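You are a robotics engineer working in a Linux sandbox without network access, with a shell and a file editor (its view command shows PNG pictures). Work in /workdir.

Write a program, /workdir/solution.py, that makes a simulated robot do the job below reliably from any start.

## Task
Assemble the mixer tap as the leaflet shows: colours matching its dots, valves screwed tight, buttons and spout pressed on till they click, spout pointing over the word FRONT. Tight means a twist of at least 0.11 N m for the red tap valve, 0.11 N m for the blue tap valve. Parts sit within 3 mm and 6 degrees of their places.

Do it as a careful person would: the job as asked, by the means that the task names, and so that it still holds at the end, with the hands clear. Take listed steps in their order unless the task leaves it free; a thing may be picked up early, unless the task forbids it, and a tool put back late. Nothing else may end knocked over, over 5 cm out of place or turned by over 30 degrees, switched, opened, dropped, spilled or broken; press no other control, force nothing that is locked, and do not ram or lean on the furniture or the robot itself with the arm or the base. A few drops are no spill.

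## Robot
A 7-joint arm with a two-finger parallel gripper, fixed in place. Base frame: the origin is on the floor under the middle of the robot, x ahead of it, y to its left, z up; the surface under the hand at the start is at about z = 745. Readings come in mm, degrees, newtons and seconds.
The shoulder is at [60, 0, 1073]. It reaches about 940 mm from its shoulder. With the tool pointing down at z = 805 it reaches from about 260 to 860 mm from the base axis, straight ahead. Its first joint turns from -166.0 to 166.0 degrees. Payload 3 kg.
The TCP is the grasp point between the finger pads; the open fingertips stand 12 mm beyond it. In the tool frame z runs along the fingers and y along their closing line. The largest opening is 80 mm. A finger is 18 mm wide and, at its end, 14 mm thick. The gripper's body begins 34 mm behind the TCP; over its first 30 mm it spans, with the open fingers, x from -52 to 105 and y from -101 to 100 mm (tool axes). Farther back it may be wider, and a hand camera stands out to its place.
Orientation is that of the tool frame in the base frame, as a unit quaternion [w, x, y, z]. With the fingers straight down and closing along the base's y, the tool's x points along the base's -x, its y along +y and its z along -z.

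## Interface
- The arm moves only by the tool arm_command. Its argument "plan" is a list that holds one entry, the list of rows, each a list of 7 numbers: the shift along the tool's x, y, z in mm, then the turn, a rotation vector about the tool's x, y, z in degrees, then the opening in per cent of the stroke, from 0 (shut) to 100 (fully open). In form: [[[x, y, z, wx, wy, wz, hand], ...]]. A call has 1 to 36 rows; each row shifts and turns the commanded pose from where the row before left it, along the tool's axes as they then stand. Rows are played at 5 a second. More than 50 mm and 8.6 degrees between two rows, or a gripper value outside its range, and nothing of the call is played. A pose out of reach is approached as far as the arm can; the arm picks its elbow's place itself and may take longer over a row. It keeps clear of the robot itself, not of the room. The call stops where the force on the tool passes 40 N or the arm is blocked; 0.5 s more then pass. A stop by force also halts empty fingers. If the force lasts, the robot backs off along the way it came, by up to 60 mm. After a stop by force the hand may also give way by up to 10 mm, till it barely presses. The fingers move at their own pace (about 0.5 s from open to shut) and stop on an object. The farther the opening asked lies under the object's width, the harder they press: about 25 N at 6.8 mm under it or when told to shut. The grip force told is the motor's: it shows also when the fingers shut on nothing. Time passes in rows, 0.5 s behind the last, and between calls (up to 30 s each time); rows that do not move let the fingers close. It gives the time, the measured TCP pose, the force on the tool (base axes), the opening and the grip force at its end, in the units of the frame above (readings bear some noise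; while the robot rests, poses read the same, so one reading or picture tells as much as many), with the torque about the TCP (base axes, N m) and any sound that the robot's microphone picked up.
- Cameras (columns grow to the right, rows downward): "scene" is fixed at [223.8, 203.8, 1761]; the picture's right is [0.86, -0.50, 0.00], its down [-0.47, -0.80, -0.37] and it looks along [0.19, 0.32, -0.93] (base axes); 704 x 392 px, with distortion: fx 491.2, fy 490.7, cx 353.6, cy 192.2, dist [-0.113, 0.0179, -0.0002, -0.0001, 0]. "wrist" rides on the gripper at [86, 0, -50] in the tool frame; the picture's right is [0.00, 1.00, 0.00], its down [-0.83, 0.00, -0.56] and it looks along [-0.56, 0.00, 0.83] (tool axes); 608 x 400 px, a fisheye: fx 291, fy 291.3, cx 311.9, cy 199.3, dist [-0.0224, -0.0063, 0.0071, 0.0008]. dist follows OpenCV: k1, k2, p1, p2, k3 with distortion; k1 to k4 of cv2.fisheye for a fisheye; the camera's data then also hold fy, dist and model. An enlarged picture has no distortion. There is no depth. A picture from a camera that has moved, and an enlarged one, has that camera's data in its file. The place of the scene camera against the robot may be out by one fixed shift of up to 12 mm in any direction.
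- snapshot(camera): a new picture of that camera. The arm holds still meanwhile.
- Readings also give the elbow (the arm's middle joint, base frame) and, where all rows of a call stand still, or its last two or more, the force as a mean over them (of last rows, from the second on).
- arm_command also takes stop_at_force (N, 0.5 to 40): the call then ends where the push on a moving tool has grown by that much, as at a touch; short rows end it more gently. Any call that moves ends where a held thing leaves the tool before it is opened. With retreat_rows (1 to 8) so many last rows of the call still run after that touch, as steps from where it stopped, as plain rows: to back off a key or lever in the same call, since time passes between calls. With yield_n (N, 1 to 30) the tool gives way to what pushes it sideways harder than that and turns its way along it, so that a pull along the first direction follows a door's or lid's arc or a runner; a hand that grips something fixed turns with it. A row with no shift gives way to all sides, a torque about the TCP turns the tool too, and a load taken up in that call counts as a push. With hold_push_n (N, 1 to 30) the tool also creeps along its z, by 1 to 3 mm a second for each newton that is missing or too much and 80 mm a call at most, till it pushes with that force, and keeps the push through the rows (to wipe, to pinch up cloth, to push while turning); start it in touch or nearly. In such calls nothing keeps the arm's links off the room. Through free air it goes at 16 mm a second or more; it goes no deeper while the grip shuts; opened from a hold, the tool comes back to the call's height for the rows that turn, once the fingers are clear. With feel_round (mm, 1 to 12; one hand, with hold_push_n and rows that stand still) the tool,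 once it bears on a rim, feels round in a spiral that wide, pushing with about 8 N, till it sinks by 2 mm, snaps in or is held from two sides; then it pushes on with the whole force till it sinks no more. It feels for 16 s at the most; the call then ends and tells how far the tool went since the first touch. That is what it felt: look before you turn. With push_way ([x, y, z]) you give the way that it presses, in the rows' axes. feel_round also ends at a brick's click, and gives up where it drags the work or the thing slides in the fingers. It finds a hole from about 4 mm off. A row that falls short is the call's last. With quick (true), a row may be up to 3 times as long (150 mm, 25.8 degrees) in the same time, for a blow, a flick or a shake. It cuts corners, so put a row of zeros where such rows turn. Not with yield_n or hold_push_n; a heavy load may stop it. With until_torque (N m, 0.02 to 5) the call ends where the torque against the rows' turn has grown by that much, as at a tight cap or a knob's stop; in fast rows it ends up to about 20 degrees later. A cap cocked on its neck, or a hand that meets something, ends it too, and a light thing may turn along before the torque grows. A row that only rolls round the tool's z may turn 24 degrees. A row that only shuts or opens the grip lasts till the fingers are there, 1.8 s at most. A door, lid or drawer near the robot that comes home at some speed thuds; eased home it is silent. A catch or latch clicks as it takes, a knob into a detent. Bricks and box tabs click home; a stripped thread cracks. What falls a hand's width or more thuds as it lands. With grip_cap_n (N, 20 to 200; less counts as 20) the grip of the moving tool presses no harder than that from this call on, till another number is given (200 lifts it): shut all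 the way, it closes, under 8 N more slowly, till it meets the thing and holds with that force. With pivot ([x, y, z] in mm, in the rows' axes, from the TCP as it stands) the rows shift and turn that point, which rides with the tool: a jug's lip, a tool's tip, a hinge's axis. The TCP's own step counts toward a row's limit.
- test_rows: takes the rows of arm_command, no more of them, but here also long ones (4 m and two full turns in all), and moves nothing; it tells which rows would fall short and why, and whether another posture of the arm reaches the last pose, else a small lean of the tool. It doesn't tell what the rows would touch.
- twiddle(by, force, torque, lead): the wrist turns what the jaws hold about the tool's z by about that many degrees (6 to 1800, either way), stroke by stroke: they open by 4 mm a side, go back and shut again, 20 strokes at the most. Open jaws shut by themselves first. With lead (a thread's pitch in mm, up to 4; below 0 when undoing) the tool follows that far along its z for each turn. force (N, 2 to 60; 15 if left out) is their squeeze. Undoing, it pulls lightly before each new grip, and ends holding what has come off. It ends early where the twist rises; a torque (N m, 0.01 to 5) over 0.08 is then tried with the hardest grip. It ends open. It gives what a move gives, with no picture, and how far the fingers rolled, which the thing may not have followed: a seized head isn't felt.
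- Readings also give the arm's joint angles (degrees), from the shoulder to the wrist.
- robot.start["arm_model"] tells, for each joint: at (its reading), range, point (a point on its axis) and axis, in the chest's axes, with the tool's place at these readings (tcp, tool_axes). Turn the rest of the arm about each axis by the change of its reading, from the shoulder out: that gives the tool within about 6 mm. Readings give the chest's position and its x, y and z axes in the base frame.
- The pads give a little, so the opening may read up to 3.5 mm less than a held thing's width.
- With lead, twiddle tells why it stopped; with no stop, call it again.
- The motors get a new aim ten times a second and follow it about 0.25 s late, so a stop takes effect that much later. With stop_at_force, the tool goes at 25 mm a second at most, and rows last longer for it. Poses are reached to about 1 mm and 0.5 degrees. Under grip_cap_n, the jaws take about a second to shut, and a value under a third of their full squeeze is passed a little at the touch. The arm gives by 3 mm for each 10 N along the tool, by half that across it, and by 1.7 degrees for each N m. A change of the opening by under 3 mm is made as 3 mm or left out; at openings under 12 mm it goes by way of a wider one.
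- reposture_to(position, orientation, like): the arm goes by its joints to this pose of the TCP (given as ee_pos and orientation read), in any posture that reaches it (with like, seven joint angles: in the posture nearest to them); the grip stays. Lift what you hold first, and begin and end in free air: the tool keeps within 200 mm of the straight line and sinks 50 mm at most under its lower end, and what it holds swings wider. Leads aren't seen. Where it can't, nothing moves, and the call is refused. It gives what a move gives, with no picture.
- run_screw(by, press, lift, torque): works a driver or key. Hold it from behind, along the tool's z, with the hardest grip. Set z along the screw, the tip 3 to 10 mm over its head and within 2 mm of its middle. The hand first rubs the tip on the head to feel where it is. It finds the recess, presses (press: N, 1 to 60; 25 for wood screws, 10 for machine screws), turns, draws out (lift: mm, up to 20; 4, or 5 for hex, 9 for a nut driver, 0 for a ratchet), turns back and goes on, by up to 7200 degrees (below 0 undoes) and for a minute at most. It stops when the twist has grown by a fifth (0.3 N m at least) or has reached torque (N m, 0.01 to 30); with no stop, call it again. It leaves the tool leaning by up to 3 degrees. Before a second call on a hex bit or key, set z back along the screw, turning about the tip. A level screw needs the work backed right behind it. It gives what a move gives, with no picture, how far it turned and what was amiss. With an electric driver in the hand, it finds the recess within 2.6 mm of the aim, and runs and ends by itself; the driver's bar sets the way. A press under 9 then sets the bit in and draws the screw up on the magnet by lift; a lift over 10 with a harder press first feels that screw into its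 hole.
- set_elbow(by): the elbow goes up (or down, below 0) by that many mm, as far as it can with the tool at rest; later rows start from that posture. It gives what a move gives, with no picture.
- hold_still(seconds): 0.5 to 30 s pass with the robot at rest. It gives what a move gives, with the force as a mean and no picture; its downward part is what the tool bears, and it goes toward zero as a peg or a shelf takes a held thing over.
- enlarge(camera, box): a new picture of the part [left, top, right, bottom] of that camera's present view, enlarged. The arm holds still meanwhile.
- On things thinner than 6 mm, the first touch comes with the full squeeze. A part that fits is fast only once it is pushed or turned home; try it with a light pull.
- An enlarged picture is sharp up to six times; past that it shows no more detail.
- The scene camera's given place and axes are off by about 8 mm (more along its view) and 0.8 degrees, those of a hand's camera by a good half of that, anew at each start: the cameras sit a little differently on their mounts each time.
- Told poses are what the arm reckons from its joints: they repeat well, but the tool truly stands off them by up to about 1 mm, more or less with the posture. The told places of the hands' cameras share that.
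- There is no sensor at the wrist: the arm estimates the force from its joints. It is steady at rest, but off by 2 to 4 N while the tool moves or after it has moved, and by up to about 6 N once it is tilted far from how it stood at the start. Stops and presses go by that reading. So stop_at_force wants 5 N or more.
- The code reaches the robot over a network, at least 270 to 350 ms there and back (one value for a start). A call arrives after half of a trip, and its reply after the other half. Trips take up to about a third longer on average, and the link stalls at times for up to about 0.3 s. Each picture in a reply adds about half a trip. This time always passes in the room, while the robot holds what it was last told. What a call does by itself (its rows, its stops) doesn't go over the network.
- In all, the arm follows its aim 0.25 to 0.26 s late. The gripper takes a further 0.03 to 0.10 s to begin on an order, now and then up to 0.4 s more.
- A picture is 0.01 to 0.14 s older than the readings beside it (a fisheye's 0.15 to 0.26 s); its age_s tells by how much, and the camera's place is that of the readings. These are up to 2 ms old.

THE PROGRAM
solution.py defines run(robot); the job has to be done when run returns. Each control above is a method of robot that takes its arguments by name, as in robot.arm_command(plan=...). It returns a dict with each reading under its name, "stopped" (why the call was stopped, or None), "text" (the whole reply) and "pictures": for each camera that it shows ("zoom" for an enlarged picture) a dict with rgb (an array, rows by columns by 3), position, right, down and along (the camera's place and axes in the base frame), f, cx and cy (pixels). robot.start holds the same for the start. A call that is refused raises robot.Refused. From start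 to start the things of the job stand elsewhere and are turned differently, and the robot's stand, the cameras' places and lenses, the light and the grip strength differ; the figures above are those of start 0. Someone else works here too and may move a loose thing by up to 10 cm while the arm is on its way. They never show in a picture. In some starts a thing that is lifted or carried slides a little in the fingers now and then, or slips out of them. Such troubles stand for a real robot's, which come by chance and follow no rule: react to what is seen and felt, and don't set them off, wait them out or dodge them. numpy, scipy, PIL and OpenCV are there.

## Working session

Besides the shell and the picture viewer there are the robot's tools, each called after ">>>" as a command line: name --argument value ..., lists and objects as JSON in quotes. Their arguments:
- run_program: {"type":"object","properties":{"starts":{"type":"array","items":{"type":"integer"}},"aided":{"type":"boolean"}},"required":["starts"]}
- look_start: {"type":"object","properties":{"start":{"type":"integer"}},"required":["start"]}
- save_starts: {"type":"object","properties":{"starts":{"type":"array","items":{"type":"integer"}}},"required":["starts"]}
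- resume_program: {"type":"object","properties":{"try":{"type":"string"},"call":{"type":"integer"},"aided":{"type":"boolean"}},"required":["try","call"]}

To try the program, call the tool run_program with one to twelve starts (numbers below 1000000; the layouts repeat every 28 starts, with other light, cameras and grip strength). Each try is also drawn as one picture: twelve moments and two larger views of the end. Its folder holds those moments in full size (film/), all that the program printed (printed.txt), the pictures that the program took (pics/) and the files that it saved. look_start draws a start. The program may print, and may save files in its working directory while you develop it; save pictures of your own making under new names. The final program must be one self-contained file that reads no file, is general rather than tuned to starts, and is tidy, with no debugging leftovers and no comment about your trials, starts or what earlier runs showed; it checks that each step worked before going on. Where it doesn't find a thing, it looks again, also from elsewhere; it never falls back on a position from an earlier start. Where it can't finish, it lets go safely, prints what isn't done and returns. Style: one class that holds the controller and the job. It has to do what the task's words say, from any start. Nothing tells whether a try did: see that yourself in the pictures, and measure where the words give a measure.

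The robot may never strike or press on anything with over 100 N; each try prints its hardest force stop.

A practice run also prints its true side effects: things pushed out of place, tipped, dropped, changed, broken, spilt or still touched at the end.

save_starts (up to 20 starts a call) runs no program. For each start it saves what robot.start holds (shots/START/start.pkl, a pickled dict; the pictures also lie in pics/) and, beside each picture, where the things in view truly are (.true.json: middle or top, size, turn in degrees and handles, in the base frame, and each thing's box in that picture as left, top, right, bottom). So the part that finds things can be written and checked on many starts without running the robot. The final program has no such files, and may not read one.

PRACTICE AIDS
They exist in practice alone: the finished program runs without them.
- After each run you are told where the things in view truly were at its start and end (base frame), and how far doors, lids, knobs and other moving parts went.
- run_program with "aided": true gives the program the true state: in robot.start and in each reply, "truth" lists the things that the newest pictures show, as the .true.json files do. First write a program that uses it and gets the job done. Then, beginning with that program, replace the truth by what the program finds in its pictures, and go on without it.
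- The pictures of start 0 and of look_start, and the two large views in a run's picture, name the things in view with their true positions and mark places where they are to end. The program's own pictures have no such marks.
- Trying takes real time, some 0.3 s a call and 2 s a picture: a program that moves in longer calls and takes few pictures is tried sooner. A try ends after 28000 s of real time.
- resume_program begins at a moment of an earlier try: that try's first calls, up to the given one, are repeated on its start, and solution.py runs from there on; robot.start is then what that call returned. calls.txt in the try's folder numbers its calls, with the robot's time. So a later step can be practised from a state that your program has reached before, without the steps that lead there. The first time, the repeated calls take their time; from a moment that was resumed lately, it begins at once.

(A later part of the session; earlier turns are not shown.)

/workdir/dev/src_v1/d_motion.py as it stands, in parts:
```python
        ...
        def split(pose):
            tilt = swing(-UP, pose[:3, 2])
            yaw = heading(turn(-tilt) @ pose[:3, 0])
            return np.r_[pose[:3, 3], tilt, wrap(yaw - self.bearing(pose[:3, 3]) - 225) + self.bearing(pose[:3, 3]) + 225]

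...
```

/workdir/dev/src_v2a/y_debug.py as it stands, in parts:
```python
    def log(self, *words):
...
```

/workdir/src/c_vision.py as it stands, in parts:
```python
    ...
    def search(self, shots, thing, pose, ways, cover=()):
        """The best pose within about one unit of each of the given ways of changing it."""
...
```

>>> run_program --starts '[0,1,2,3,7,8,9,10]' --aided true

```text
start 0: the program ran to its end; ended at 795 s after 204 calls; force stops 0; side effects: none; picture: runs/024_start0/film.png
truly, at the start (base frame, mm): tap shroud middle [271.0, 702.0, 784.0], turned -46.0 degrees; cross handle middle [714.0, 205.0, 781.0], turned -45.0 degrees; tap shroud middle [215.0, 760.0, 784.0], turned -46.0 degrees; cross handle middle [781.0, 272.0, 781.0], turned -45.0 degrees; red tap valve middle [224.0, 657.0, 788.0], turned -46.0 degrees; red index button middle [258.0, 801.0, 778.0], turned -46.0 degrees; blue tap valve middle [168.0, 714.0, 788.0], turned -46.0 degrees; blue index button middle [313.0, 744.0, 778.0], turned -46.0 degrees; tap spout middle [689.0, 314.0, 819.0], turned -45.0 degrees; tap body middle [502.0, 438.0, 780.0], turned -45.0 degrees; mixer tap leaflet middle [625.0, 711.0, 878.0], turned -41.0 degrees; spout holder middle [725.0, 279.0, 781.0], turned -45.0 degrees
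truly, at the end (base frame, mm): tap shroud middle [271.0, 702.0, 784.0], turned -46.0 degrees; cross handle middle [714.0, 205.0, 781.0], turned -45.0 degrees; tap shroud middle [215.0, 760.0, 784.0], turned -46.0 degrees; cross handle middle [781.0, 272.0, 781.0], turned -45.0 degrees; red tap valve middle [438.0, 502.0, 824.0], turned 15.0 degrees; red index button middle [258.0, 802.0, 778.0], turned -46.0 degrees; blue tap valve middle [565.0, 374.0, 824.0], turned 73.0 degrees; blue index button middle [314.0, 744.0, 778.0], turned -46.0 degrees; tap spout middle [689.0, 314.0, 819.0], turned -45.0 degrees; tap body middle [502.0, 438.0, 780.0], turned -45.0 degrees; spout holder middle [725.0, 279.0, 781.0], turned -45.0 degrees; mixer tap leaflet middle [625.0, 711.0, 878.0], turned -41.0 degrees
truly, parts that move: vice handle turns from 0 (shut) to 4900 (open) degrees: 0 at the start, 0 to 0 on the way, 0 at the end
Trying again: the red valve slipped out of the fingers.
Trying again: the blue valve slipped out of the fingers.
Trying again: the blue valve did not come free.
The tap is assembled.

start 1: the program ran to its end; ended at 432 s after 105 calls; force stops 0; side effects: none; picture: runs/024_start1/film.png
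truly, at the start (base frame, mm): tap shroud middle [294.0, 686.0, 784.0], turned -38.0 degrees; cross handle middle [782.0, 150.0, 781.0], turned -41.0 degrees; tap shroud middle [231.0, 736.0, 784.0], turned -38.0 degrees; cross handle middle [845.0, 222.0, 781.0], turned -41.0 degrees; red tap valve middle [254.0, 635.0, 788.0], turned -38.0 degrees; red index button middle [269.0, 783.0, 778.0], turned -38.0 degrees; blue tap valve middle [191.0, 685.0, 788.0], turned -38.0 degrees; blue index button middle [331.0, 733.0, 778.0], turned -38.0 degrees; tap spout middle [749.0, 257.0, 819.0], turned -41.0 degrees; tap body middle [537.0, 403.0, 780.0], turned -45.0 degrees; mixer tap leaflet middle [655.0, 640.0, 878.0], turned -47.0 degrees; spout holder middle [788.0, 225.0, 781.0], turned -41.0 degrees
truly, at the end (base frame, mm): tap shroud middle [294.0, 686.0, 784.0], turned -38.0 degrees; cross handle middle [782.0, 150.0, 781.0], turned -41.0 degrees; tap shroud middle [231.0, 736.0, 784.0], turned -38.0 degrees; cross handle middle [845.0, 222.0, 781.0], turned -41.0 degrees; red tap valve middle [473.0, 467.0, 824.0], turned 15.0 degrees; red index button middle [269.0, 783.0, 778.0], turned -38.0 degrees; blue tap valve middle [601.0, 339.0, 824.0], turned 14.0 degrees; blue index button middle [331.0, 733.0, 778.0], turned -38.0 degrees; tap spout middle [749.0, 257.0, 819.0], turned -41.0 degrees; tap body middle [537.0, 403.0, 780.0], turned -45.0 degrees; spout holder middle [788.0, 225.0, 781.0], turned -41.0 degrees; mixer tap leaflet middle [655.0, 640.0, 878.0], turned -47.0 degrees
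truly, parts that move: vice handle turns from 0 (shut) to 4900 (open) degrees: 0 at the start, 0 to 0 on the way, 0 at the end
Trying again: the red valve slipped out of the fingers.
While looking for the red valve: a place to look at is out of reach.
Trying again: the blue valve slipped out of the fingers.
While looking for the blue valve: the arm was stopped on its way: out of reach.
While looking for the blue valve: a place to look at is out of reach.
While looking for the blue valve: the arm was stopped on its way: out of reach.
While looking for the blue valve: the arm was stopped on its way: out of reach.
The tap is assembled.

start 2: the program ran to its end; ended at 556 s after 154 calls; force stops 0; side effects: none; picture: runs/024_start2/film.png
truly, at the start (base frame, mm): tap shroud middle [307.0, 674.0, 784.0], turned -50.0 degrees; cross handle middle [750.0, 170.0, 781.0], turned -45.0 degrees; tap shroud middle [255.0, 735.0, 784.0], turned -50.0 degrees; cross handle middle [817.0, 237.0, 781.0], turned -45.0 degrees; red tap valve middle [257.0, 632.0, 788.0], turned -50.0 degrees; red index button middle [301.0, 774.0, 778.0], turned -50.0 degrees; blue tap valve middle [205.0, 693.0, 788.0], turned -50.0 degrees; blue index button middle [352.0, 713.0, 778.0], turned -50.0 degrees; tap spout middle [724.0, 278.0, 819.0], turned -45.0 degrees; valve holder middle [277.0, 701.0, 758.0], turned -50.0 degrees
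truly, at the end (base frame, mm): tap shroud middle [307.0, 674.0, 784.0], turned -50.0 degrees; cross handle middle [750.0, 170.0, 781.0], turned -45.0 degrees; tap shroud middle [255.0, 735.0, 784.0], turned -50.0 degrees; cross handle middle [817.0, 237.0, 781.0], turned -45.0 degrees; red tap valve middle [474.0, 467.0, 824.0], turned 15.0 degrees; red index button middle [301.0, 774.0, 778.0], turned -50.0 degrees; blue tap valve middle [601.0, 339.0, 824.0], turned -5.0 degrees; blue index button middle [352.0, 713.0, 778.0], turned -50.0 degrees; tap spout middle [724.0, 278.0, 819.0], turned -45.0 degrees; tap body middle [537.0, 403.0, 780.0], turned -45.0 degrees; spout holder middle [760.0, 244.0, 781.0], turned -45.0 degrees; mixer tap leaflet middle [769.0, 592.0, 878.0], turned -39.0 degrees
truly, parts that move: vice handle turns from 0 (shut) to 4900 (open) degrees: 0 at the start, 0 to 0 on the way, 0 at the end
Trying again: the red valve slipped out of the fingers.
While looking for the red valve: a place to look at is out of reach.
Trying again: the blue valve slipped out of the fingers.
Trying again: the blue valve did not come free.
The tap is assembled.

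start 3: the program ran to its end; ended at 935 s after 247 calls; force stops 0; side effects: none; picture: runs/024_start3/film.png
truly, at the start (base frame, mm): tap shroud middle [323.0, 707.0, 784.0], turned -45.0 degrees; cross handle middle [785.0, 205.0, 781.0], turned -45.0 degrees; tap shroud middle [266.0, 763.0, 784.0], turned -45.0 degrees; cross handle middle [852.0, 272.0, 781.0], turned -45.0 degrees; red tap valve middle [277.0, 661.0, 788.0], turned -45.0 degrees; red index button middle [309.0, 806.0, 778.0], turned -45.0 degrees; blue tap valve middle [220.0, 717.0, 788.0], turned -45.0 degrees; blue index button middle [365.0, 749.0, 778.0], turned -45.0 degrees; tap spout middle [759.0, 314.0, 819.0], turned -45.0 degrees; valve holder middle [291.0, 731.0, 758.0], turned -45.0 degrees
truly, at the end (base frame, mm): tap shroud middle [323.0, 707.0, 784.0], turned -45.0 degrees; cross handle middle [785.0, 205.0, 781.0], turned -45.0 degrees; tap shroud middle [266.0, 763.0, 784.0], turned -45.0 degrees; cross handle middle [852.0, 272.0, 781.0], turned -45.0 degrees; red tap valve middle [509.0, 502.0, 824.0], turned -153.0 degrees; red index button middle [309.0, 806.0, 778.0], turned -45.0 degrees; blue tap valve middle [252.0, 693.0, 806.0], turned -41.0 degrees; blue index button middle [365.0, 749.0, 778.0], turned -45.0 degrees; tap spout middle [759.0, 314.0, 819.0], turned -45.0 degrees; spout holder middle [795.0, 279.0, 781.0], turned -45.0 degrees; tap body middle [573.0, 438.0, 780.0], turned -45.0 degrees; mixer tap leaflet middle [824.0, 563.0, 878.0], turned -48.0 degrees
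truly, parts that move: vice handle turns from 0 (shut) to 4900 (open) degrees: 0 at the start, 0 to 0 on the way, 0 at the end; vice jaw slides from -2 (shut) to 55 (open) mm: -2 at the start, -2 to -2 on the way, -2 at the end
Trying again: the red valve slipped out of the fingers.
Trying again: the red valve did not come free.
Trying again: the blue valve slipped out of the fingers.
While looking for the blue valve: a place to look at is out of reach.
While looking for the blue valve: a place to look at is out of reach.
Trying again: the blue valve is not where it was seen.
Trying again: the blue valve is not where it was seen.
While looking for the blue valve: a place to look at is out of reach.
While looking for the blue valve: a place to look at is out of reach.
While looking for the blue valve: a place to look at is out of reach.
While looking for the blue valve: a place to look at is out of reach.
While looking for the blue valve: a place to look at is out of reach.
Giving up: the blue valve was not found.
Not done: blue valve, red side's shroud, blue side's shroud, red side's handle, blue side's handle, red button, blue button.

start 7: the program ran to its end; ended at 500 s after 149 calls; force stops 0; side effects: none; picture: runs/024_start7/film.png
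truly, at the start (base frame, mm): tap shroud middle [301.0, 689.0, 784.0], turned -35.0 degrees; cross handle middle [750.0, 170.0, 781.0], turned -45.0 degrees; tap shroud middle [235.0, 734.0, 784.0], turned -35.0 degrees; cross handle middle [817.0, 237.0, 781.0], turned -45.0 degrees; red tap valve middle [264.0, 635.0, 788.0], turned -35.0 degrees; red index button middle [269.0, 784.0, 778.0], turned -35.0 degrees; blue tap valve middle [198.0, 681.0, 788.0], turned -35.0 degrees; blue index button middle [335.0, 738.0, 778.0], turned -35.0 degrees; tap spout middle [724.0, 278.0, 819.0], turned -45.0 degrees; tap body middle [537.0, 403.0, 780.0], turned -45.0 degrees; valve holder middle [265.0, 707.0, 758.0], turned -35.0 degrees
truly, at the end (base frame, mm): tap shroud middle [301.0, 689.0, 784.0], turned -35.0 degrees; cross handle middle [750.0, 170.0, 781.0], turned -45.0 degrees; tap shroud middle [235.0, 734.0, 784.0], turned -35.0 degrees; cross handle middle [817.0, 237.0, 781.0], turned -45.0 degrees; red tap valve middle [474.0, 466.0, 824.0], turned 15.0 degrees; red index button middle [269.0, 784.0, 778.0], turned -35.0 degrees; blue tap valve middle [600.0, 339.0, 824.0], turned -157.0 degrees; blue index button middle [335.0, 738.0, 778.0], turned -35.0 degrees; tap spout middle [724.0, 278.0, 819.0], turned -45.0 degrees; tap body middle [537.0, 403.0, 780.0], turned -45.0 degrees; spout holder middle [760.0, 244.0, 781.0], turned -45.0 degrees; mixer tap leaflet middle [736.0, 601.0, 878.0], turned -43.0 degrees
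truly, parts that move: vice handle turns from 0 (shut) to 4900 (open) degrees: 0 at the start, 0 to 0 on the way, 0 at the end
Trying again: the red valve slipped out of the fingers.
Trying again: the blue valve slipped out of the fingers.
Trying again: the blue valve did not come free.
The tap is assembled.

start 8: the program ran to its end; ended at 650 s after 162 calls; force stops 0; side effects: none; picture: runs/024_start8/film.png
truly, at the start (base frame, mm): tap shroud middle [209.0, 749.0, 784.0], turned -37.0 degrees; cross handle middle [679.0, 240.0, 781.0], turned -45.0 degrees; tap shroud middle [145.0, 797.0, 784.0], turned -37.0 degrees; cross handle middle [746.0, 308.0, 781.0], turned -45.0 degrees; red tap valve middle [170.0, 697.0, 788.0], turned -37.0 degrees; red index button middle [181.0, 845.0, 778.0], turned -37.0 degrees; blue tap valve middle [106.0, 745.0, 788.0], turned -37.0 degrees; blue index button middle [245.0, 797.0, 778.0], turned -37.0 degrees; tap spout middle [653.0, 349.0, 819.0], turned -45.0 degrees
truly, at the end (base frame, mm): tap shroud middle [209.0, 749.0, 784.0], turned -37.0 degrees; cross handle middle [679.0, 240.0, 781.0], turned -45.0 degrees; tap shroud middle [145.0, 797.0, 784.0], turned -37.0 degrees; cross handle middle [746.0, 308.0, 781.0], turned -45.0 degrees; red tap valve middle [388.0, 548.0, 842.0], turned 11.0 degrees; red index button middle [181.0, 845.0, 778.0], turned -37.0 degrees; blue tap valve middle [106.0, 745.0, 788.0], turned -37.0 degrees; blue index button middle [245.0, 797.0, 778.0], turned -37.0 degrees; tap spout middle [653.0, 349.0, 819.0], turned -45.0 degrees; spout holder middle [689.0, 315.0, 781.0], turned -45.0 degrees; tap body middle [467.0, 474.0, 780.0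], turned -45.0 degrees; mixer tap leaflet middle [668.0, 639.0, 878.0], turned -46.0 degrees
truly, parts that move: vice handle turns from 0 (shut) to 4900 (open) degrees: 0 at the start, 0 to 0 on the way, 0 at the end; vice jaw slides from -2 (shut) to 55 (open) mm: -2 at the start, -2 to -2 on the way, -2 at the end
Trying again: the red valve slipped out of the fingers.
Trying again: the red valve is not where it was seen.
Trying again: the red valve is not where it was seen.
While looking for the red valve: the arm was stopped on its way: out of reach.
While looking for the red valve: the arm was stopped on its way: out of reach.
While looking for the red valve: the arm was stopped on its way: out of reach.
While looking for the red valve: the arm was stopped on its way: out of reach.
Giving up: the red valve was not found.
Not done: red valve, blue valve.

start 9: the program ran to its end; ended at 838 s after 276 calls; force stops 0; side effects: none; picture: runs/024_start9/film.png
truly, at the start (base frame, mm): tap shroud middle [342.0, 641.0, 784.0], turned -47.0 degrees; cross handle middle [785.0, 134.0, 781.0], turned -45.0 degrees; tap shroud middle [288.0, 700.0, 784.0], turned -47.0 degrees; cross handle middle [852.0, 201.0, 781.0], turned -45.0 degrees; red tap valve middle [294.0, 597.0, 788.0], turned -47.0 degrees; red index button middle [332.0, 741.0, 778.0], turned -47.0 degrees; blue tap valve middle [240.0, 656.0, 788.0], turned -47.0 degrees; blue index button middle [386.0, 682.0, 778.0], turned -47.0 degrees; tap spout middle [759.0, 243.0, 819.0], turned -45.0 degrees; tap body middle [573.0, 368.0, 780.0], turned -45.0 degrees; spout holder middle [796.0, 208.0, 781.0], turned -45.0 degrees
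truly, at the end (base frame, mm): tap shroud middle [509.0, 430.0, 820.0], turned -68.0 degrees; cross handle middle [509.0, 431.0, 842.0], turned 45.0 degrees; tap shroud middle [635.0, 303.0, 820.0], turned -70.0 degrees; cross handle middle [852.0, 201.0, 781.0], turned -45.0 degrees; red tap valve middle [509.0, 431.0, 824.0], turned 14.0 degrees; red index button middle [332.0, 740.0, 778.0], turned -47.0 degrees; blue tap valve middle [636.0, 303.0, 824.0], turned 55.0 degrees; blue index button middle [386.0, 682.0, 778.0], turned -47.0 degrees; tap spout middle [759.0, 243.0, 819.0], turned -45.0 degrees; spout holder middle [796.0, 209.0, 781.0], turned -45.0 degrees; tap body middle [572.0, 367.0, 780.0], turned -45.0 degrees; mixer tap leaflet middle [760.0, 571.0, 878.0], turned -45.0 degrees
truly, parts that move: vice handle turns from 0 (shut) to 4900 (open) degrees: 0 at the start, 0 to 0 on the way, 0 at the end; vice jaw slides from -2 (shut) to 55 (open) mm: -2 at the start, -2 to -2 on the way, -2 at the end
Trying again: the red valve slipped out of the fingers.
Trying again: the blue valve slipped out of the fingers.
Trying again: the blue valve slipped out of the fingers.
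Trying again: the blue valve did not come free.
Trying again: the red side's handle slipped out of the fingers.
Trying again: the holder can't be drawn nearer.
Trying again: the holder can't be drawn nearer.
Trying again: the holder can't be drawn nearer.
Trying again: the holder can't be drawn nearer.
Trying again: the holder can't be drawn nearer.
Trying again: the holder can't be drawn nearer.
Trying again: the holder can't be drawn nearer.
Trying again: the holder can't be drawn nearer.
Trying again: the holder can't be drawn nearer.
Trying again: the holder can't be drawn nearer.
Trying again: the holder can't be drawn nearer.
Trying again: the holder can't be drawn nearer.
Trying again: the holder can't be drawn nearer.
Trying again: the holder can't be drawn nearer.
Giving up: the blue side's handle could not be fitted.
Not done: blue side's handle, red button, blue button.

start 10: the program ran to its end; ended at 1094 s after 313 calls; force stops 0; side effects: none; picture: runs/024_start10/film.png
truly, at the start (base frame, mm): tap shroud middle [357.0, 704.0, 784.0], turned -43.0 degrees; cross handle middle [785.0, 205.0, 781.0], turned -45.0 degrees; tap shroud middle [298.0, 759.0, 784.0], turned -43.0 degrees; cross handle middle [852.0, 272.0, 781.0], turned -45.0 degrees; red tap valve middle [312.0, 656.0, 788.0], turned -43.0 degrees; red index button middle [340.0, 802.0, 778.0], turned -43.0 degrees; blue tap valve middle [254.0, 711.0, 788.0], turned -43.0 degrees; blue index button middle [398.0, 747.0, 778.0], turned -43.0 degrees; tap spout middle [759.0, 314.0, 819.0], turned -45.0 degrees; tap body middle [573.0, 438.0, 780.0], turned -45.0 degrees
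truly, at the end (base frame, mm): tap shroud middle [357.0, 704.0, 784.0], turned -43.0 degrees; cross handle middle [785.0, 205.0, 781.0], turned -45.0 degrees; tap shroud middle [298.0, 759.0, 784.0], turned -43.0 degrees; cross handle middle [852.0, 272.0, 781.0], turned -45.0 degrees; red tap valve middle [509.0, 502.0, 824.0], turned 176.0 degrees; red index button middle [340.0, 802.0, 778.0], turned -43.0 degrees; blue tap valve middle [248.0, 705.0, 795.0], turned -55.0 degrees; blue index button middle [398.0, 747.0, 778.0], turned -43.0 degrees; tap spout middle [759.0, 314.0, 819.0], turned -45.0 degrees; spout holder middle [795.0, 279.0, 781.0], turned -45.0 degrees; tap body middle [573.0, 438.0, 780.0], turned -45.0 degrees
truly, parts that move: vice handle turns from 0 (shut) to 4900 (open) degrees: 0 at the start, 0 to 0 on the way, 0 at the end; vice jaw slides from -2 (shut) to 55 (open) mm: -2 at the start, -2 to -2 on the way, -2 at the end
Trying again: the red valve slipped out of the fingers.
Trying again: the red valve did not come free.
Trying again: the blue valve slipped out of the fingers.
While looking for the blue valve: the arm was stopped on its way: out of reach.
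While looking for the blue valve: a place to look at is out of reach.
While looking for the blue valve: the arm was stopped on its way: out of reach.
Trying again: the blue valve is not where it was seen.
Trying again: the blue valve is not where it was seen.
Trying again: the blue valve is not where it was seen.
While looking for the blue valve: a place to look at is out of reach.
While looking for the blue valve: a place to look at is out of reach.
While looking for the blue valve: a place to look at is out of reach.
While looking for the blue valve: the arm was stopped on its way: out of reach.
While looking for the blue valve: the arm was stopped on its way: out of reach.
While looking for the blue valve: a place to look at is out of reach.
While looking for the blue valve: a place to look at is out of reach.
Trying again: the blue valve is not where it was seen.
Trying again: the blue valve is not where it was seen.
While looking for the blue valve: a place to look at is out of reach.
While looking for the blue valve: a place to look at is out of reach.
While looking for the blue valve: a place to look at is out of reach.
While looking for the blue valve: a place to look at is out of reach.
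While looking for the blue valve: a place to look at is out of reach.
While looking for the blue valve: the arm was stopped on its way: out of reach.
While looking for the blue valve: a place to look at is out of reach.
While looking for the blue valve: the arm was stopped on its way: out of reach.
While looking for the blue valve: the arm was stopped on its way: out of reach.
Giving up: the blue valve was not found.
Not done: blue valve.
```

```bash
cd /workdir; cat > lg.sh <<'E'
#!/bin/bash
# lg.sh run from to [exclude]
python3 - "$@" <<'P'
import sys,re
run=sys.argv[1]; a=float(sys.argv[2]) if len(sys.argv)>2 else 0; b=float(sys.argv[3]) if len(sys.argv)>3 else 1e9
ex=(sys.argv[4] if len(sys.argv)>4 else "aside|press|boards|view|stock|body|fingers|every row").split('|')
for l in open('/workdir/runs/%s/log.txt'%run):
    m=re.search(r'[\d.]+',l); t=float(m.group())
    if not a<=t<=b or any(' '+e+' ' in l[:34] for e in ex): continue
    l=re.sub(r'(-?\d{3})\.\d+',r'\1',l.strip()); l=l.replace(', ',',').replace('tap ','').replace('index ','').replace('cross ','')
    print(l[:185])
P
E
chmod +x lg.sh; ./lg.sh 024_start0 30 1000
```

```text
41.2 scan red valve [[[224,657,772],0.54],[[224,657,772],0.53],[[258,803,772],0.32]] ['v009 <red valve [224,657,788] y-46.0 t0>']
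41.2 scan blue valve [[[168,714,772],0.49],[[168,714,772],0.35],[[314,745,772],0.31]] ['v010 <blue valve [168,714,788] y-46.0 t0>']
56.6 near [-0.07,-0.19,0.0] 0.51 v011 <red valve [224,657,788] y-46.0 t0>
56.6 both [224,657,772] 43.26 [0.0,0.0,1.0] 0.53
62.0 width 18.5 lean 0.0 yaw -61.73
64.2 DROP red valve 6 19 [224,657,943]
67.9 TROUBLE the red valve slipped out of the fingers
75.6 changes [[13.23,[-102,576,754]],[6.6,[492,815,754]]]
75.6 truth [[[224,657,788],-47.0,0],[[168,714,788],-46.0,0]]
84.6 around [-102,576,754] [] v013
92.8 around [492,815,754] [] v014
114 scan red valve [[[224,657,772],0.54],[[224,657,772],0.53],[[258,803,772],0.32]] ['v016 <red valve [224,657,788] y-47.0 t0>']
114 scan blue valve [[[168,714,772],0.4],[[168,714,772],0.39],[[314,745,772],0.3]] ['v017 <blue valve [168,714,788] y-46.0 t0>']
128 near [-0.33,0.05,0.0] 0.53 v018 <red valve [224,657,788] y-47.0 t0>
128 both [224,657,772] -17.88 [0.0,0.0,1.0] 0.53
134 width 18.2 lean 0.0 yaw -62.87
145 held [0.09,0.15,22.02] was [-0.0,0.0,20.5] [0.12,-0.36,0.92] 0.58 v019 <red valve [439,503,858] y16.0 t0>
145 target [-0.03,0.06,0.0] 0.62 v020 <body [502,438,780] y-45.0 t0>
153 lower 7.3 [-0.2,1.2,0.6]
!! 226 twiddle stopped: the twist at the wrist rose to the torque asked for [438,501,830] [-0.9,0.1,0.5] 29.3
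226 twiddle the twist at the wrist rose to the torque asked for [438,501,830] 1074
236 seat [-0.59,0.23,0.24] [0.24,-0.29,-0.62] 0.61 v021 <red valve [438,502,824] y15.0 t0> v022 <red valve [438,502,824] y15.0 t0>
236 DONE red valve 207 MB
250 scan blue valve [[[168,714,772],0.43],[[168,714,772],0.41],[[315,745,772],0.3]] ['v024 <blue valve [168,714,788] y-46.0 t0>']
262 near [-0.27,-0.06,0.0] 0.53 v025 <blue valve [168,714,788] y-46.0 t0>
262 both [168,714,772] -13.84 [0.0,0.0,1.0] 0.56
268 width 18.5 lean 0.0 yaw -58.83
270 DROP blue valve 24 28 [545,394,943]
277 TROUBLE the blue valve slipped out of the fingers
285 seat [-0.16,-0.1,4.01] [-0.38,1.3,-4.21] 0.06 v026 <body [502,438,780] y-45.0 t0> v027 <body [502,438,780] y-45.0 t0>
285 seat [-0.92,0.51,-13.91] [7.31,2.92,-8.9] 0.08 v028 <body [502,438,780] y-45.0 t0> v029 <body [502,438,780] y-45.0 t0>
292 changes [[49.11,[547,531,754]],[10.63,[591,-117,754]],[11.13,[731,-155,754]],[9.61,[634,-160,754]],[32.64,[152,752,754]]]
292 truth [[[438,502,824],15.0,0],[[548,516,755],175,98]]
303 seat [-1.35,0.79,-0.68] [-0.58,0.1,-6.45] 0.06 v031 <body [502,438,780] y-45.0 t0> v032 <body [502,438,780] y-45.0 t0>
303 seat [-1.39,-1.39,-16.61] [-3.58,6.34,6.74] 0.07 v033 <body [502,438,780] y-45.0 t0> v034 <body [502,438,780] y-45.0 t0>
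310 around [547,531,754] [[[551,532,758],[-0.19,-0.97,-0.15],0.51],[[551,532,757],[-0.18,-0.97,-0.15],0.49]] v035 <blue valve [548,516,755] y175 t98>
316 stray [551,532,759] [-0.19,-0.97,-0.14] 0.45 True False v036 <blue valve [548,516,755] y175 t98>
326 near [0.53,-0.5,-0.23] 0.58 v037 <blue valve [548,516,755] y175 t98>
326 both [552,532,759] -10.41 [-0.18,-0.97,-0.15] 0.5
333 width 17.3 lean 10.0 yaw 34.33
336 lay down [396,332,746] 98.71
355 around [396,332,753] [[[412,330,757],[-0.98,0.1,-0.14],0.47],[[410,329,748],[0.95,-0.09,-0.31],0.24]] v038 <blue valve [395,332,755] y90.0 t98>
361 stray [411,330,757] [-0.98,0.1,-0.15] 0.49 True False v039 <blue valve [395,332,755] y90.0 t98>
372 near [-0.38,0.22,-0.46] 0.48 v040 <blue valve [395,332,755] y90.0 t98>
372 both [411,330,756] -95.63 [-0.99,0.1,-0.14] 0.49
379 width 21.1 lean 49.0 yaw -50.6
395 held [6.15,0.61,16.83] was [5.27,-0.0,15.1] [-3.31,0.17,-6.09] 0.42 v041 <blue valve [566,375,859] y-134 t4>
395 target [3.69,-1.27,0.0] 0.2 v042 <body [502,438,780] y-45.0 t0>
414 held [6.16,0.3,16.84] was [6.15,0.61,16.83] [-1.27,-0.15,-2.06] 0.43 v044 <blue valve [566,375,861] y-133 t2>
414 target [-4.45,0.82,0.0] 0.46 v045 <body [502,438,780] y-45.0 t0>
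423 lower 17.25 [0.6,0.6,1.0]
426 lower 17.25 [1.3,0.3,0.0]
!! 430 arm_command stopped in row 3: it sank and bears again,or is held from two sides; the commanded pose is now the measured one [556,375,829] [1.8,1.3,1.4] 19.9
430 felt stopped in row 3: it sank and bears again,or is held from two sides; the commanded pose is now the measured one ['chest position: [0.1,0.0,1073]','chest axes: [[1.0,0.0,0.0],[0
430 lower 4.9 [1.8,1.3,1.4]
448 seat [2.08,-3.76,5.59] [-0.03,-0.36,23.92] 0.56 v046 <blue valve [566,375,830] y-141 t0> v047 <blue valve [566,375,830] y-141 t0>
454 near [-0.25,0.31,0.39] 0.5 v048 <blue valve [566,375,830] y-141 t0>
454 both [566,374,814] 68.91 [-0.0,-0.01,1.0] 0.5
460 width 18.5 lean 0.0 yaw -96.08
464 TROUBLE the blue valve did not come free
471 seat [2.17,-3.84,5.84] [0.04,-0.26,23.9] 0.57 v049 <blue valve [566,375,830] y-141 t0> v050 <blue valve [566,375,830] y-141 t0>
478 near [-0.36,0.29,-0.0] 0.51 v051 <blue valve [566,375,830] y-141 t0>
478 both [566,374,814] 68.89 [-0.0,-0.01,1.0] 0.5
484 width 18.0 lean 0.0 yaw -96.1
!! 558 twiddle stopped: the twist at the wrist rose to the torque asked for [565,374,828] [-0.6,-0.4,0.9] 29.3
558 twiddle the twist at the wrist rose to the torque asked for [565,374,828] 1071
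569 seat [2.0,-3.79,0.4] [0.03,-0.3,26.49] 0.59 v052 <blue valve [565,375,824] y-138 t0> v053 <blue valve [565,375,824] y-138 t0>
576 near [-0.39,0.17,-0.2] 0.5 v054 <blue valve [565,375,824] y-138 t0>
576 both [565,374,808] 71.49 [-0.0,-0.01,1.0] 0.49
582 width 18.5 lean 0.0 yaw -93.51
650 twiddle None [565,374,834] -851
!! 681 twiddle stopped: it has come off its thread and is still held [565,374,841] [0.7,0.0,1.7] 18.0
681 twiddle it has come off its thread and is still held [565,374,841] -360
690 seat [2.16,-4.19,5.83] [-0.01,-0.3,37.07] 0.55 v055 <blue valve [566,374,830] y-8.0 t0> v056 <blue valve [566,374,830] y-8.0 t0>
696 near [-0.28,0.09,0.17] 0.52 v057 <blue valve [566,374,830] y-8.0 t0>
696 both [566,373,814] 82.07 [-0.0,-0.01,1.0] 0.49
702 width 18.5 lean 0.0 yaw -82.93
707 held [-0.38,0.13,20.44] was [-0.01,-0.15,20.5] [-0.22,0.22,-1.07] 0.65 v058 <blue valve [561,375,859] y75.0 t0>
707 target [4.27,-1.18,0.0] 0.63 v059 <body [502,438,780] y-45.0 t0>
715 lower 5.78 [1.2,-0.6,-0.8]
!! 781 twiddle stopped: the twist at the wrist rose to the torque asked for [565,373,826] [1.1,2.1,1.9] 30.0
781 twiddle the twist at the wrist rose to the torque asked for [565,373,826] 1084
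791 seat [-0.55,0.08,0.41] [-0.17,-0.22,118] 0.59 v060 <blue valve [565,374,824] y73.0 t0> v061 <blue valve [565,374,824] y73.0 t0>
791 DONE blue valve 207 MB
```

```bash
cd /workdir; X="aside|press|boards|view|stock|body|fingers|every row|scan|both|twiddle"; ./lg.sh 024_start3 30 700 "$X"| head -70;  echo; ./lg.sh 024_start8 30 330 "$X"
```

```text
59.3 near [0.23,0.05,0.0] 0.56 v014 <red valve [277,661,788] y-45.0 t0>
64.7 width 18.2 lean 0.0 yaw -60.31
66.9 DROP red valve 16 20 [485,518,943]
72.7 TROUBLE the red valve slipped out of the fingers
80.8 seat [-0.39,0.93,1.06] [0.04,0.57,-7.1] 0.07 v015 <body [573,438,780] y-45.0 t0> v016 <body [573,438,780] y-45.0 t0>
80.8 seat [-4.41,0.4,-16.39] [3.79,20.87,-2.44] 0.07 v017 <body [573,438,780] y-45.0 t0> v018 <body [573,438,780] y-45.0 t0>
87.5 changes [[56.1,[394,551,753]],[38.08,[268,699,753]],[6.34,[412,168,753]],[27.91,[762,-219,753]]]
87.5 truth [[[381,560,755],161,98],[[220,717,788],-45.0,0]]
99.0 seat [-1.04,-0.26,1.41] [0.16,-0.09,-0.03] 0.07 v020 <body [573,438,780] y-45.0 t0> v021 <body [573,438,780] y-45.0 t0>
99.0 seat [0.6,-0.2,-9.93] [18.62,2.9,7.18] 0.06 v022 <body [573,438,780] y-45.0 t0> v023 <body [573,438,780] y-45.0 t0>
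105 around [394,551,753] [[[396,554,757],[-0.94,0.3,-0.14],0.51],[[396,554,746],[0.9,-0.35,-0.28],0.26]] v024 <red valve [381,560,755] y161 t98>
111 stray [396,554,757] [-0.94,0.29,-0.15] 0.54 True False v025 <red valve [381,560,755] y161 t98>
123 near [-0.36,-0.12,-0.55] 0.54 v026 <red valve [381,560,755] y161 t98>
130 width 18.4 lean 44.0 yaw -62.02
147 held [11.64,0.01,18.67] was [6.63,0.0,14.5] [-2.58,-0.27,-10.0] 0.4 v027 <red valve [508,503,854] y-153 t3>
147 target [-2.51,0.56,0.0] 0.43 v028 <body [573,438,780] y-45.0 t0>
150 held [11.81,0.13,18.54] was [11.64,0.01,18.67] [-0.18,0.58,-15.14] 0.5 v029 <red valve [506,504,860] y-153 t1>
150 target [1.41,-0.36,0.0] 0.47 v030 <body [573,438,780] y-45.0 t0>
158 lower 6.4 [-0.6,0.2,1.2]
176 seat [0.38,-0.87,5.8] [0.21,-0.05,11.92] 0.63 v031 <red valve [509,502,830] y-153 t0> v032 <red valve [509,502,830] y-153 t0>
182 near [-0.17,0.03,0.02] 0.61 v033 <red valve [509,502,830] y-153 t0>
189 width 18.2 lean 0.0 yaw -48.08
193 TROUBLE the red valve did not come free
199 seat [0.55,-0.83,5.91] [0.15,-0.08,11.75] 0.62 v034 <red valve [509,502,830] y-153 t0> v035 <red valve [509,502,830] y-153 t0>
206 near [-0.16,-0.14,-0.19] 0.62 v036 <red valve [509,502,830] y-153 t0>
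212 width 18.2 lean 0.0 yaw -48.25
297 seat [0.45,-0.99,0.64] [0.19,-0.09,11.73] 0.64 v037 <red valve [509,502,824] y-153 t0> v038 <red valve [509,502,824] y-153 t0>
297 DONE red valve 206 MB
325 near [0.33,0.11,0.0] 0.58 v044 <blue valve [220,717,788] y-45.0 t0>
331 width 18.4 lean 0.0 yaw -59.06
333 DROP blue valve 10 28 [289,660,944]
338 TROUBLE the blue valve slipped out of the fingers
346 changes [[58.25,[240,734,753]],[13.67,[416,168,753]],[16.15,[949,359,753]],[7.29,[977,410,753]]]
346 truth [[[509,502,824],-153,0],[[252,693,806],-41.0,0]]
354 around [240,734,753] [] v046 <shroud [266,763,784] y-45.0 t0>
362 around [416,168,753] [] v047
395 near [-1.74,2.87,0.0] 0.06 v053 <blue valve [252,693,806] y-41.0 t0>
395 TROUBLE the blue valve is not where it was seen
415 near [-5.38,-6.04,0.0] 0.15 v058 <blue valve [252,693,806] y-41.0 t0>
415 TROUBLE the blue valve is not where it was seen
443 changes [[57.89,[240,734,753]],[23.86,[3.51,541,753]],[26.93,[-14.63,642,753]],[11.83,[552,820,753]],[13.91,[761,-219,753]]]
443 truth [[[509,502,824],-153,0],[[252,693,806],-41.0,0]]
451 around [240,734,753] [] v068 <shroud [266,763,784] y-45.0 t0>
458 around [3.51,541,753] [] v069
463 around [-14.63,642,753] [] v070
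473 around [761,-219,753] [] v071
516 changes [[9.54,[649,397,753]],[9.23,[944,363,753]],[5.77,[415,167,753]],[59.43,[240,734,753]],[4.11,[828,364,753]],[1.82,[734,527,753]],[1.74,[204,623,753]],[4.72,[4.92,540,753]]]
516 truth [[[509,502,824],-153,0],[[252,693,806],-41.0,0]]
523 around [649,397,753] [] v082 <body [573,438,780] y-45.0 t0>
527 around [415,167,753] [] v083
535 around [240,734,753] [] v084 <shroud [266,763,784] y-45.0 t0>
543 around [828,364,753] [] v085 <spout [759,314,819] y-45.0 t0>
549 around [734,527,753] [] v086
592 changes [[29.34,[543,557,753]],[9.37,[518,506,753]],[9.26,[681,387,753]],[8.43,[921,405,753]],[59.36,[240,734,753]],[8.18,[949,365,753]],[39.91,[268,697,753]],[55.22,[761,-219,753]]
592 truth [[[509,502,824],-153,0],[[252,693,806],-41.0,0]]
600 around [543,557,753] [] v097 <red valve [509,502,824] y-153 t0>
604 around [518,506,753] [] v098 <red valve [509,502,824] y-153 t0>
607 around [681,387,753] [] v099
613 around [240,734,753] [] v100 <shroud [266,763,784] y-45.0 t0>
660 around [444,594,753] [] v110
672 around [727,310,753] [] v111 <spout [759,314,819] y-45.0 t0>
683 around [585,452,753] [] v112 <body [573,438,780] y-45.0 t0>
696 around [303,736,753] [[[257,669,736],[-0.82,0.56,-0.12],0.26]] v113 <blue valve [252,693,806] y-41.0 t0>

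56.5 near [-0.01,0.3,0.0] 0.49 v011 <red valve [170,697,788] y-37.0 t0>
62.1 width 18.3 lean 0.0 yaw -51.99
64.3 DROP red valve 18 20 [403,537,943]
70.5 TROUBLE the red valve slipped out of the fingers
78.6 seat [-2.21,-0.49,-2.31] [1.08,0.65,1.22] 0.1 v012 <red valve [388,548,842] y11.0 t0> v013 <red valve [388,548,842] y11.0 t0>
78.6 seat [-0.15,-1.17,3.35] [-11.48,-6.25,3.37] 0.08 v014 <red valve [388,548,842] y11.0 t0> v015 <red valve [388,548,842] y11.0 t0>
85.0 changes [[37.49,[402,603,753]],[34.93,[154,732,753]],[19.89,[545,-21.24,753]],[13.84,[569,-70.77,753]]]
85.0 truth [[[388,548,842],11.0,0],[[106,745,788],-37.0,0]]
96.6 seat [3.32,-1.34,12.19] [0.24,0.61,-13.28] 0.09 v017 <red valve [388,548,842] y11.0 t0> v018 <red valve [388,548,842] y11.0 t0>
96.6 seat [-1.93,1.73,-1.62] [-13.33,-5.51,17.76] 0.08 v019 <red valve [388,548,842] y11.0 t0> v020 <red valve [388,548,842] y11.0 t0>
104 around [402,603,753] [] v021 <red valve [388,548,842] y11.0 t0>
109 around [154,732,753] [] v022 <valve holder [174,769,758] y-37.0 t0>
118 around [545,-21.24,753] [] v023
122 around [569,-70.77,753] [] v024
152 near [-0.33,-3.56,0.0] 0.18 v028 <red button [181,845,778] y-37.0 t0>
152 TROUBLE the red valve is not where it was seen
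168 near [-0.01,-2.79,0.0] 0.21 v031 <red button [181,845,778] y-37.0 t0>
168 TROUBLE the red valve is not where it was seen
197 changes [[36.04,[402,606,753]],[35.01,[154,732,753]]]
197 truth [[[388,548,842],11.0,0],[[106,745,788],-37.0,0]]
205 around [402,606,753] [] v037 <red valve [388,548,842] y11.0 t0>
210 around [154,732,753] [] v038 <valve holder [174,769,758] y-37.0 t0>
252 changes [[35.07,[402,609,753]],[2.64,[336,454,753]],[34.79,[154,732,753]],[2.85,[585,-77.85,753]],[2.1,[140,826,753]]]
252 truth [[[388,548,842],11.0,0],[[106,745,788],-37.0,0]]
260 around [402,609,753] [] v045 <red valve [388,548,842] y11.0 t0>
265 around [336,454,753] [] v046
272 around [154,732,753] [] v047 <valve holder [174,769,758] y-37.0 t0>
281 around [585,-77.85,753] [] v048
291 around [140,826,753] [] v049 <shroud [145,797,784] y-37.0 t0>
```

```bash
cd /workdir; X="aside|press|boards|view|stock|body|fingers|every row|scan|both|twiddle"; ./lg.sh 024_start10 30 560 "$X"| head -70;  echo; ./lg.sh 024_start9 240 750 "$X" | grep -v -E "near|width|held|lower"
```

```text
54.6 near [-0.03,-0.16,0.0] 0.51 v011 <red valve [312,656,788] y-43.0 t0>
60.0 width 18.5 lean 0.0 yaw -58.26
62.1 DROP red valve 8 19 [334,639,944]
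66.1 TROUBLE the red valve slipped out of the fingers
73.8 changes [[58.14,[281,700,753]],[9.46,[-25.02,628,753]],[16.76,[983,407,753]],[55.04,[754,-209,753]],[11.88,[1059,330,753]]]
73.8 truth [[[287,680,781],133,98],[[253,712,788],-43.0,0]]
82.1 around [281,700,753] [[[299,668,785],[-0.72,0.68,-0.12],0.52],[[300,667,773],[0.73,-0.68,-0.02],0.26]] v013 <red valve [287,680,781] y133 t98>
87.5 stray [300,667,784] [-0.72,0.67,-0.16] 0.51 True False v014 <red valve [287,680,781] y133 t98>
99.0 near [-0.5,0.1,-0.74] 0.59 v015 <red valve [287,680,781] y133 t98>
104 width 20.7 lean 0.0 yaw -88.17
107 lay down [467,331,745] 98.89
127 around [467,331,753] [[[484,329,757],[-0.97,0.18,-0.15],0.47],[[484,329,756],[-0.96,0.22,-0.15],0.38]] v016 <red valve [467,333,755] y142 t98>
132 stray [484,329,756] [-0.97,0.18,-0.14] 0.54 True False v017 <red valve [467,333,755] y142 t98>
143 near [-0.59,0.16,1.46] 0.51 v018 <red valve [467,333,755] y142 t98>
149 width 21.3 lean 49.0 yaw -55.28
165 held [6.58,0.02,16.39] was [5.37,0.0,14.98] [-1.42,-0.44,-4.05] 0.49 v019 <red valve [509,503,856] y175 t1>
165 target [-0.1,0.06,0.0] 0.5 v020 <body [573,438,780] y-45.0 t0>
172 lower 5.98 [2.8,2.2,0.0]
189 seat [-0.38,0.12,5.49] [-0.09,0.12,41.77] 0.6 v021 <red valve [509,502,830] y176 t0> v022 <red valve [509,502,830] y176 t0>
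195 near [-0.1,0.06,0.34] 0.6 v023 <red valve [509,502,830] y176 t0>
200 width 18.5 lean 0.0 yaw -78.23
204 TROUBLE the red valve did not come free
211 seat [-0.24,0.39,5.04] [-0.08,0.05,41.85] 0.61 v024 <red valve [509,502,830] y177 t0> v025 <red valve [509,502,830] y177 t0>
216 near [0.25,-0.15,0.57] 0.58 v026 <red valve [509,502,830] y177 t0>
222 width 18.5 lean 0.0 yaw -78.15
300 seat [-0.38,-0.04,-0.12] [-0.12,0.15,41.03] 0.62 v027 <red valve [509,502,824] y176 t0> v028 <red valve [509,502,824] y176 t0>
300 DONE red valve 207 MB
324 near [-0.18,0.03,0.0] 0.48 v031 <blue valve [253,712,788] y-44.0 t0>
329 width 20.2 lean 0.0 yaw -43.07
331 DROP blue valve 7 28 [259,706,942]
335 TROUBLE the blue valve slipped out of the fingers
343 changes [[27.06,[229,770,753]],[12.75,[185,401,753]],[7.74,[399,190,753]],[6.9,[602,787,753]],[15.85,[764,-219,753]]]
343 truth [[[509,502,824],176,0],[[248,705,795],-55.0,18]]
352 around [229,770,753] [] v033 <blue valve [248,705,795] y-55.0 t18>
359 around [185,401,753] [] v034
!! 364 arm_command out of reach,approached as far as the arm can: row 4 (row 4: the arm would meet the robot's body; short by 16.0 mm and 3.0 degree [188,317,939] [0.0,0.6,-0.6] 80.1
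!! 365 arm_command out of reach,approached as far as the arm can: row 1 (row 1: the arm would meet the robot's body; short by 13.0 mm and 1.0 degree [188,317,939] [-0.1,0.6,-0.5] 80.1
393 near [1.18,0.12,0.0] 0.22 v037 <blue valve [248,705,795] y-55.0 t18>
393 TROUBLE the blue valve is not where it was seen
409 near [-2.99,-0.22,0.0] 0.18 v039 <blue valve [248,705,795] y-55.0 t18>
409 TROUBLE the blue valve is not where it was seen
425 near [-3.77,-0.66,0.0] 0.18 v041 <blue valve [248,705,795] y-55.0 t18>
425 TROUBLE the blue valve is not where it was seen
447 changes [[26.92,[227,768,753]],[11.42,[177,406,753]],[6.41,[830,364,753]]]
447 truth [[[509,502,824],176,0],[[248,705,795],-55.0,18]]
455 around [227,768,753] [] v045 <blue valve [248,705,795] y-55.0 t18>
462 around [177,406,753] [] v046
471 around [830,364,753] [] v047 <spout [759,314,819] y-45.0 t0>
508 changes [[29.4,[227,768,753]],[19.16,[987,402,753]],[15.22,[964,357,753]],[14.47,[986,333,753]],[5.71,[177,403,753]],[3.13,[405,173,753]],[11.19,[-6.7,550,753]],[12.08,[-20.89,632,7
508 truth [[[509,502,824],176,0],[[248,705,795],-55.0,18]]
516 around [227,768,753] [] v052 <blue valve [248,705,795] y-55.0 t18>
523 around [177,403,753] [] v053
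!! 529 arm_command out of reach,approached as far as the arm can: row 4 (row 4: the arm would meet the robot's body; short by 31.0 mm and 5.0 degree [175,324,941] [2.0,0.8,-0.5] 79.5

251 DROP blue valve 24 28 [613,321,944]
258 TROUBLE the blue valve slipped out of the fingers
266 seat [1.15,1.4,0.32] [0.15,1.01,-5.49] 0.05 v033 <body [573,368,780] y-45.0 t0> v034 <body [573,368,780] y-45.0 t0>
266 seat [-0.07,2.04,-16.43] [7.55,3.03,-5.37] 0.07 v035 <body [573,368,780] y-45.0 t0> v036 <body [573,368,780] y-45.0 t0>
273 changes [[39.33,[502,190,753]],[29.32,[223,692,753]]]
273 truth [[[509,431,824],15.0,0],[[521,186,755],72.0,98]]
285 seat [0.17,-0.17,3.68] [0.49,0.1,2.05] 0.04 v038 <body [573,368,780] y-45.0 t0> v039 <body [573,368,780] y-45.0 t0>
285 seat [0.17,2.04,-16.38] [7.25,0.78,-4.25] 0.06 v040 <body [573,368,780] y-45.0 t0> v041 <body [573,368,780] y-45.0 t0>
291 around [502,190,753] [[[504,192,756],[0.91,-0.39,-0.15],0.55],[[508,186,725],[-0.93,0.37,-0.01],0.25]] v042 <blue valve [521,186,755] y72.0 t98>
297 stray [504,192,756] [0.91,-0.39,-0.14] 0.49 True False v043 <blue valve [521,186,755] y72.0 t98>
323 TROUBLE the blue valve slipped out of the fingers
337 around [518,186,753] [[[515,181,756],[0.89,-0.43,-0.15],0.56]] v045 <blue valve [532,175,755] y59.0 t98>
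342 stray [515,182,757] [0.89,-0.42,-0.14] 0.52 True False v046 <blue valve [532,175,755] y59.0 t98>
380 target [-2.85,1.38,0.0] 0.42 v049 <body [573,368,780] y-45.0 t0>
384 target [1.29,-1.84,0.0] 0.56 v051 <body [573,368,780] y-45.0 t0>
409 seat [0.64,-0.56,5.67] [0.13,0.06,48.08] 0.45 v052 <blue valve [636,303,830] y85.0 t0> v053 <blue valve [636,303,830] y85.0 t0>
425 TROUBLE the blue valve did not come free
431 seat [0.17,-0.45,5.37] [0.11,-0.07,67.56] 0.54 v055 <blue valve [636,303,830] y84.0 t0> v056 <blue valve [636,303,830] y84.0 t0>
532 seat [0.11,-0.5,0.31] [0.53,0.08,64.08] 0.46 v058 <blue valve [636,303,824] y55.0 t0> v059 <blue valve [636,303,824] y55.0 t0>
532 DONE blue valve 207 MB
571 target [1.04,-0.08,0.0] 0.56 v066 <body [572,367,780] y-45.0 t0>
590 seat [0.03,-0.14,0.18] [-0.25,-0.23,-66.18] 0.6 v067 <shroud [509,430,820] y-68.0 t0> v068 <shroud [509,430,820] y-68.0 t0>
590 DONE red side's shroud 207 MB
631 target [-0.35,-0.06,0.0] 0.48 v075 <body [572,367,780] y-45.0 t0>
650 seat [-0.2,0.54,-0.08] [0.27,-0.2,-72.03] 0.55 v076 <shroud [635,303,820] y-70.0 t0> v077 <shroud [635,303,820] y-70.0 t0>
650 DONE blue side's shroud 207 MB
683 DROP red side's handle 3 23 [783,135,913]
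687 TROUBLE the red side's handle slipped out of the fingers
696 changes [[62.11,[756,-285,753]]]
696 truth [[[785,135,781],-45.0,0],[[852,201,781],-45.0,0]]
702 around [756,-285,753] [] v082
745 target [0.65,0.53,0.0] 0.46 v087 <body [572,367,780] y-45.0 t0>
```

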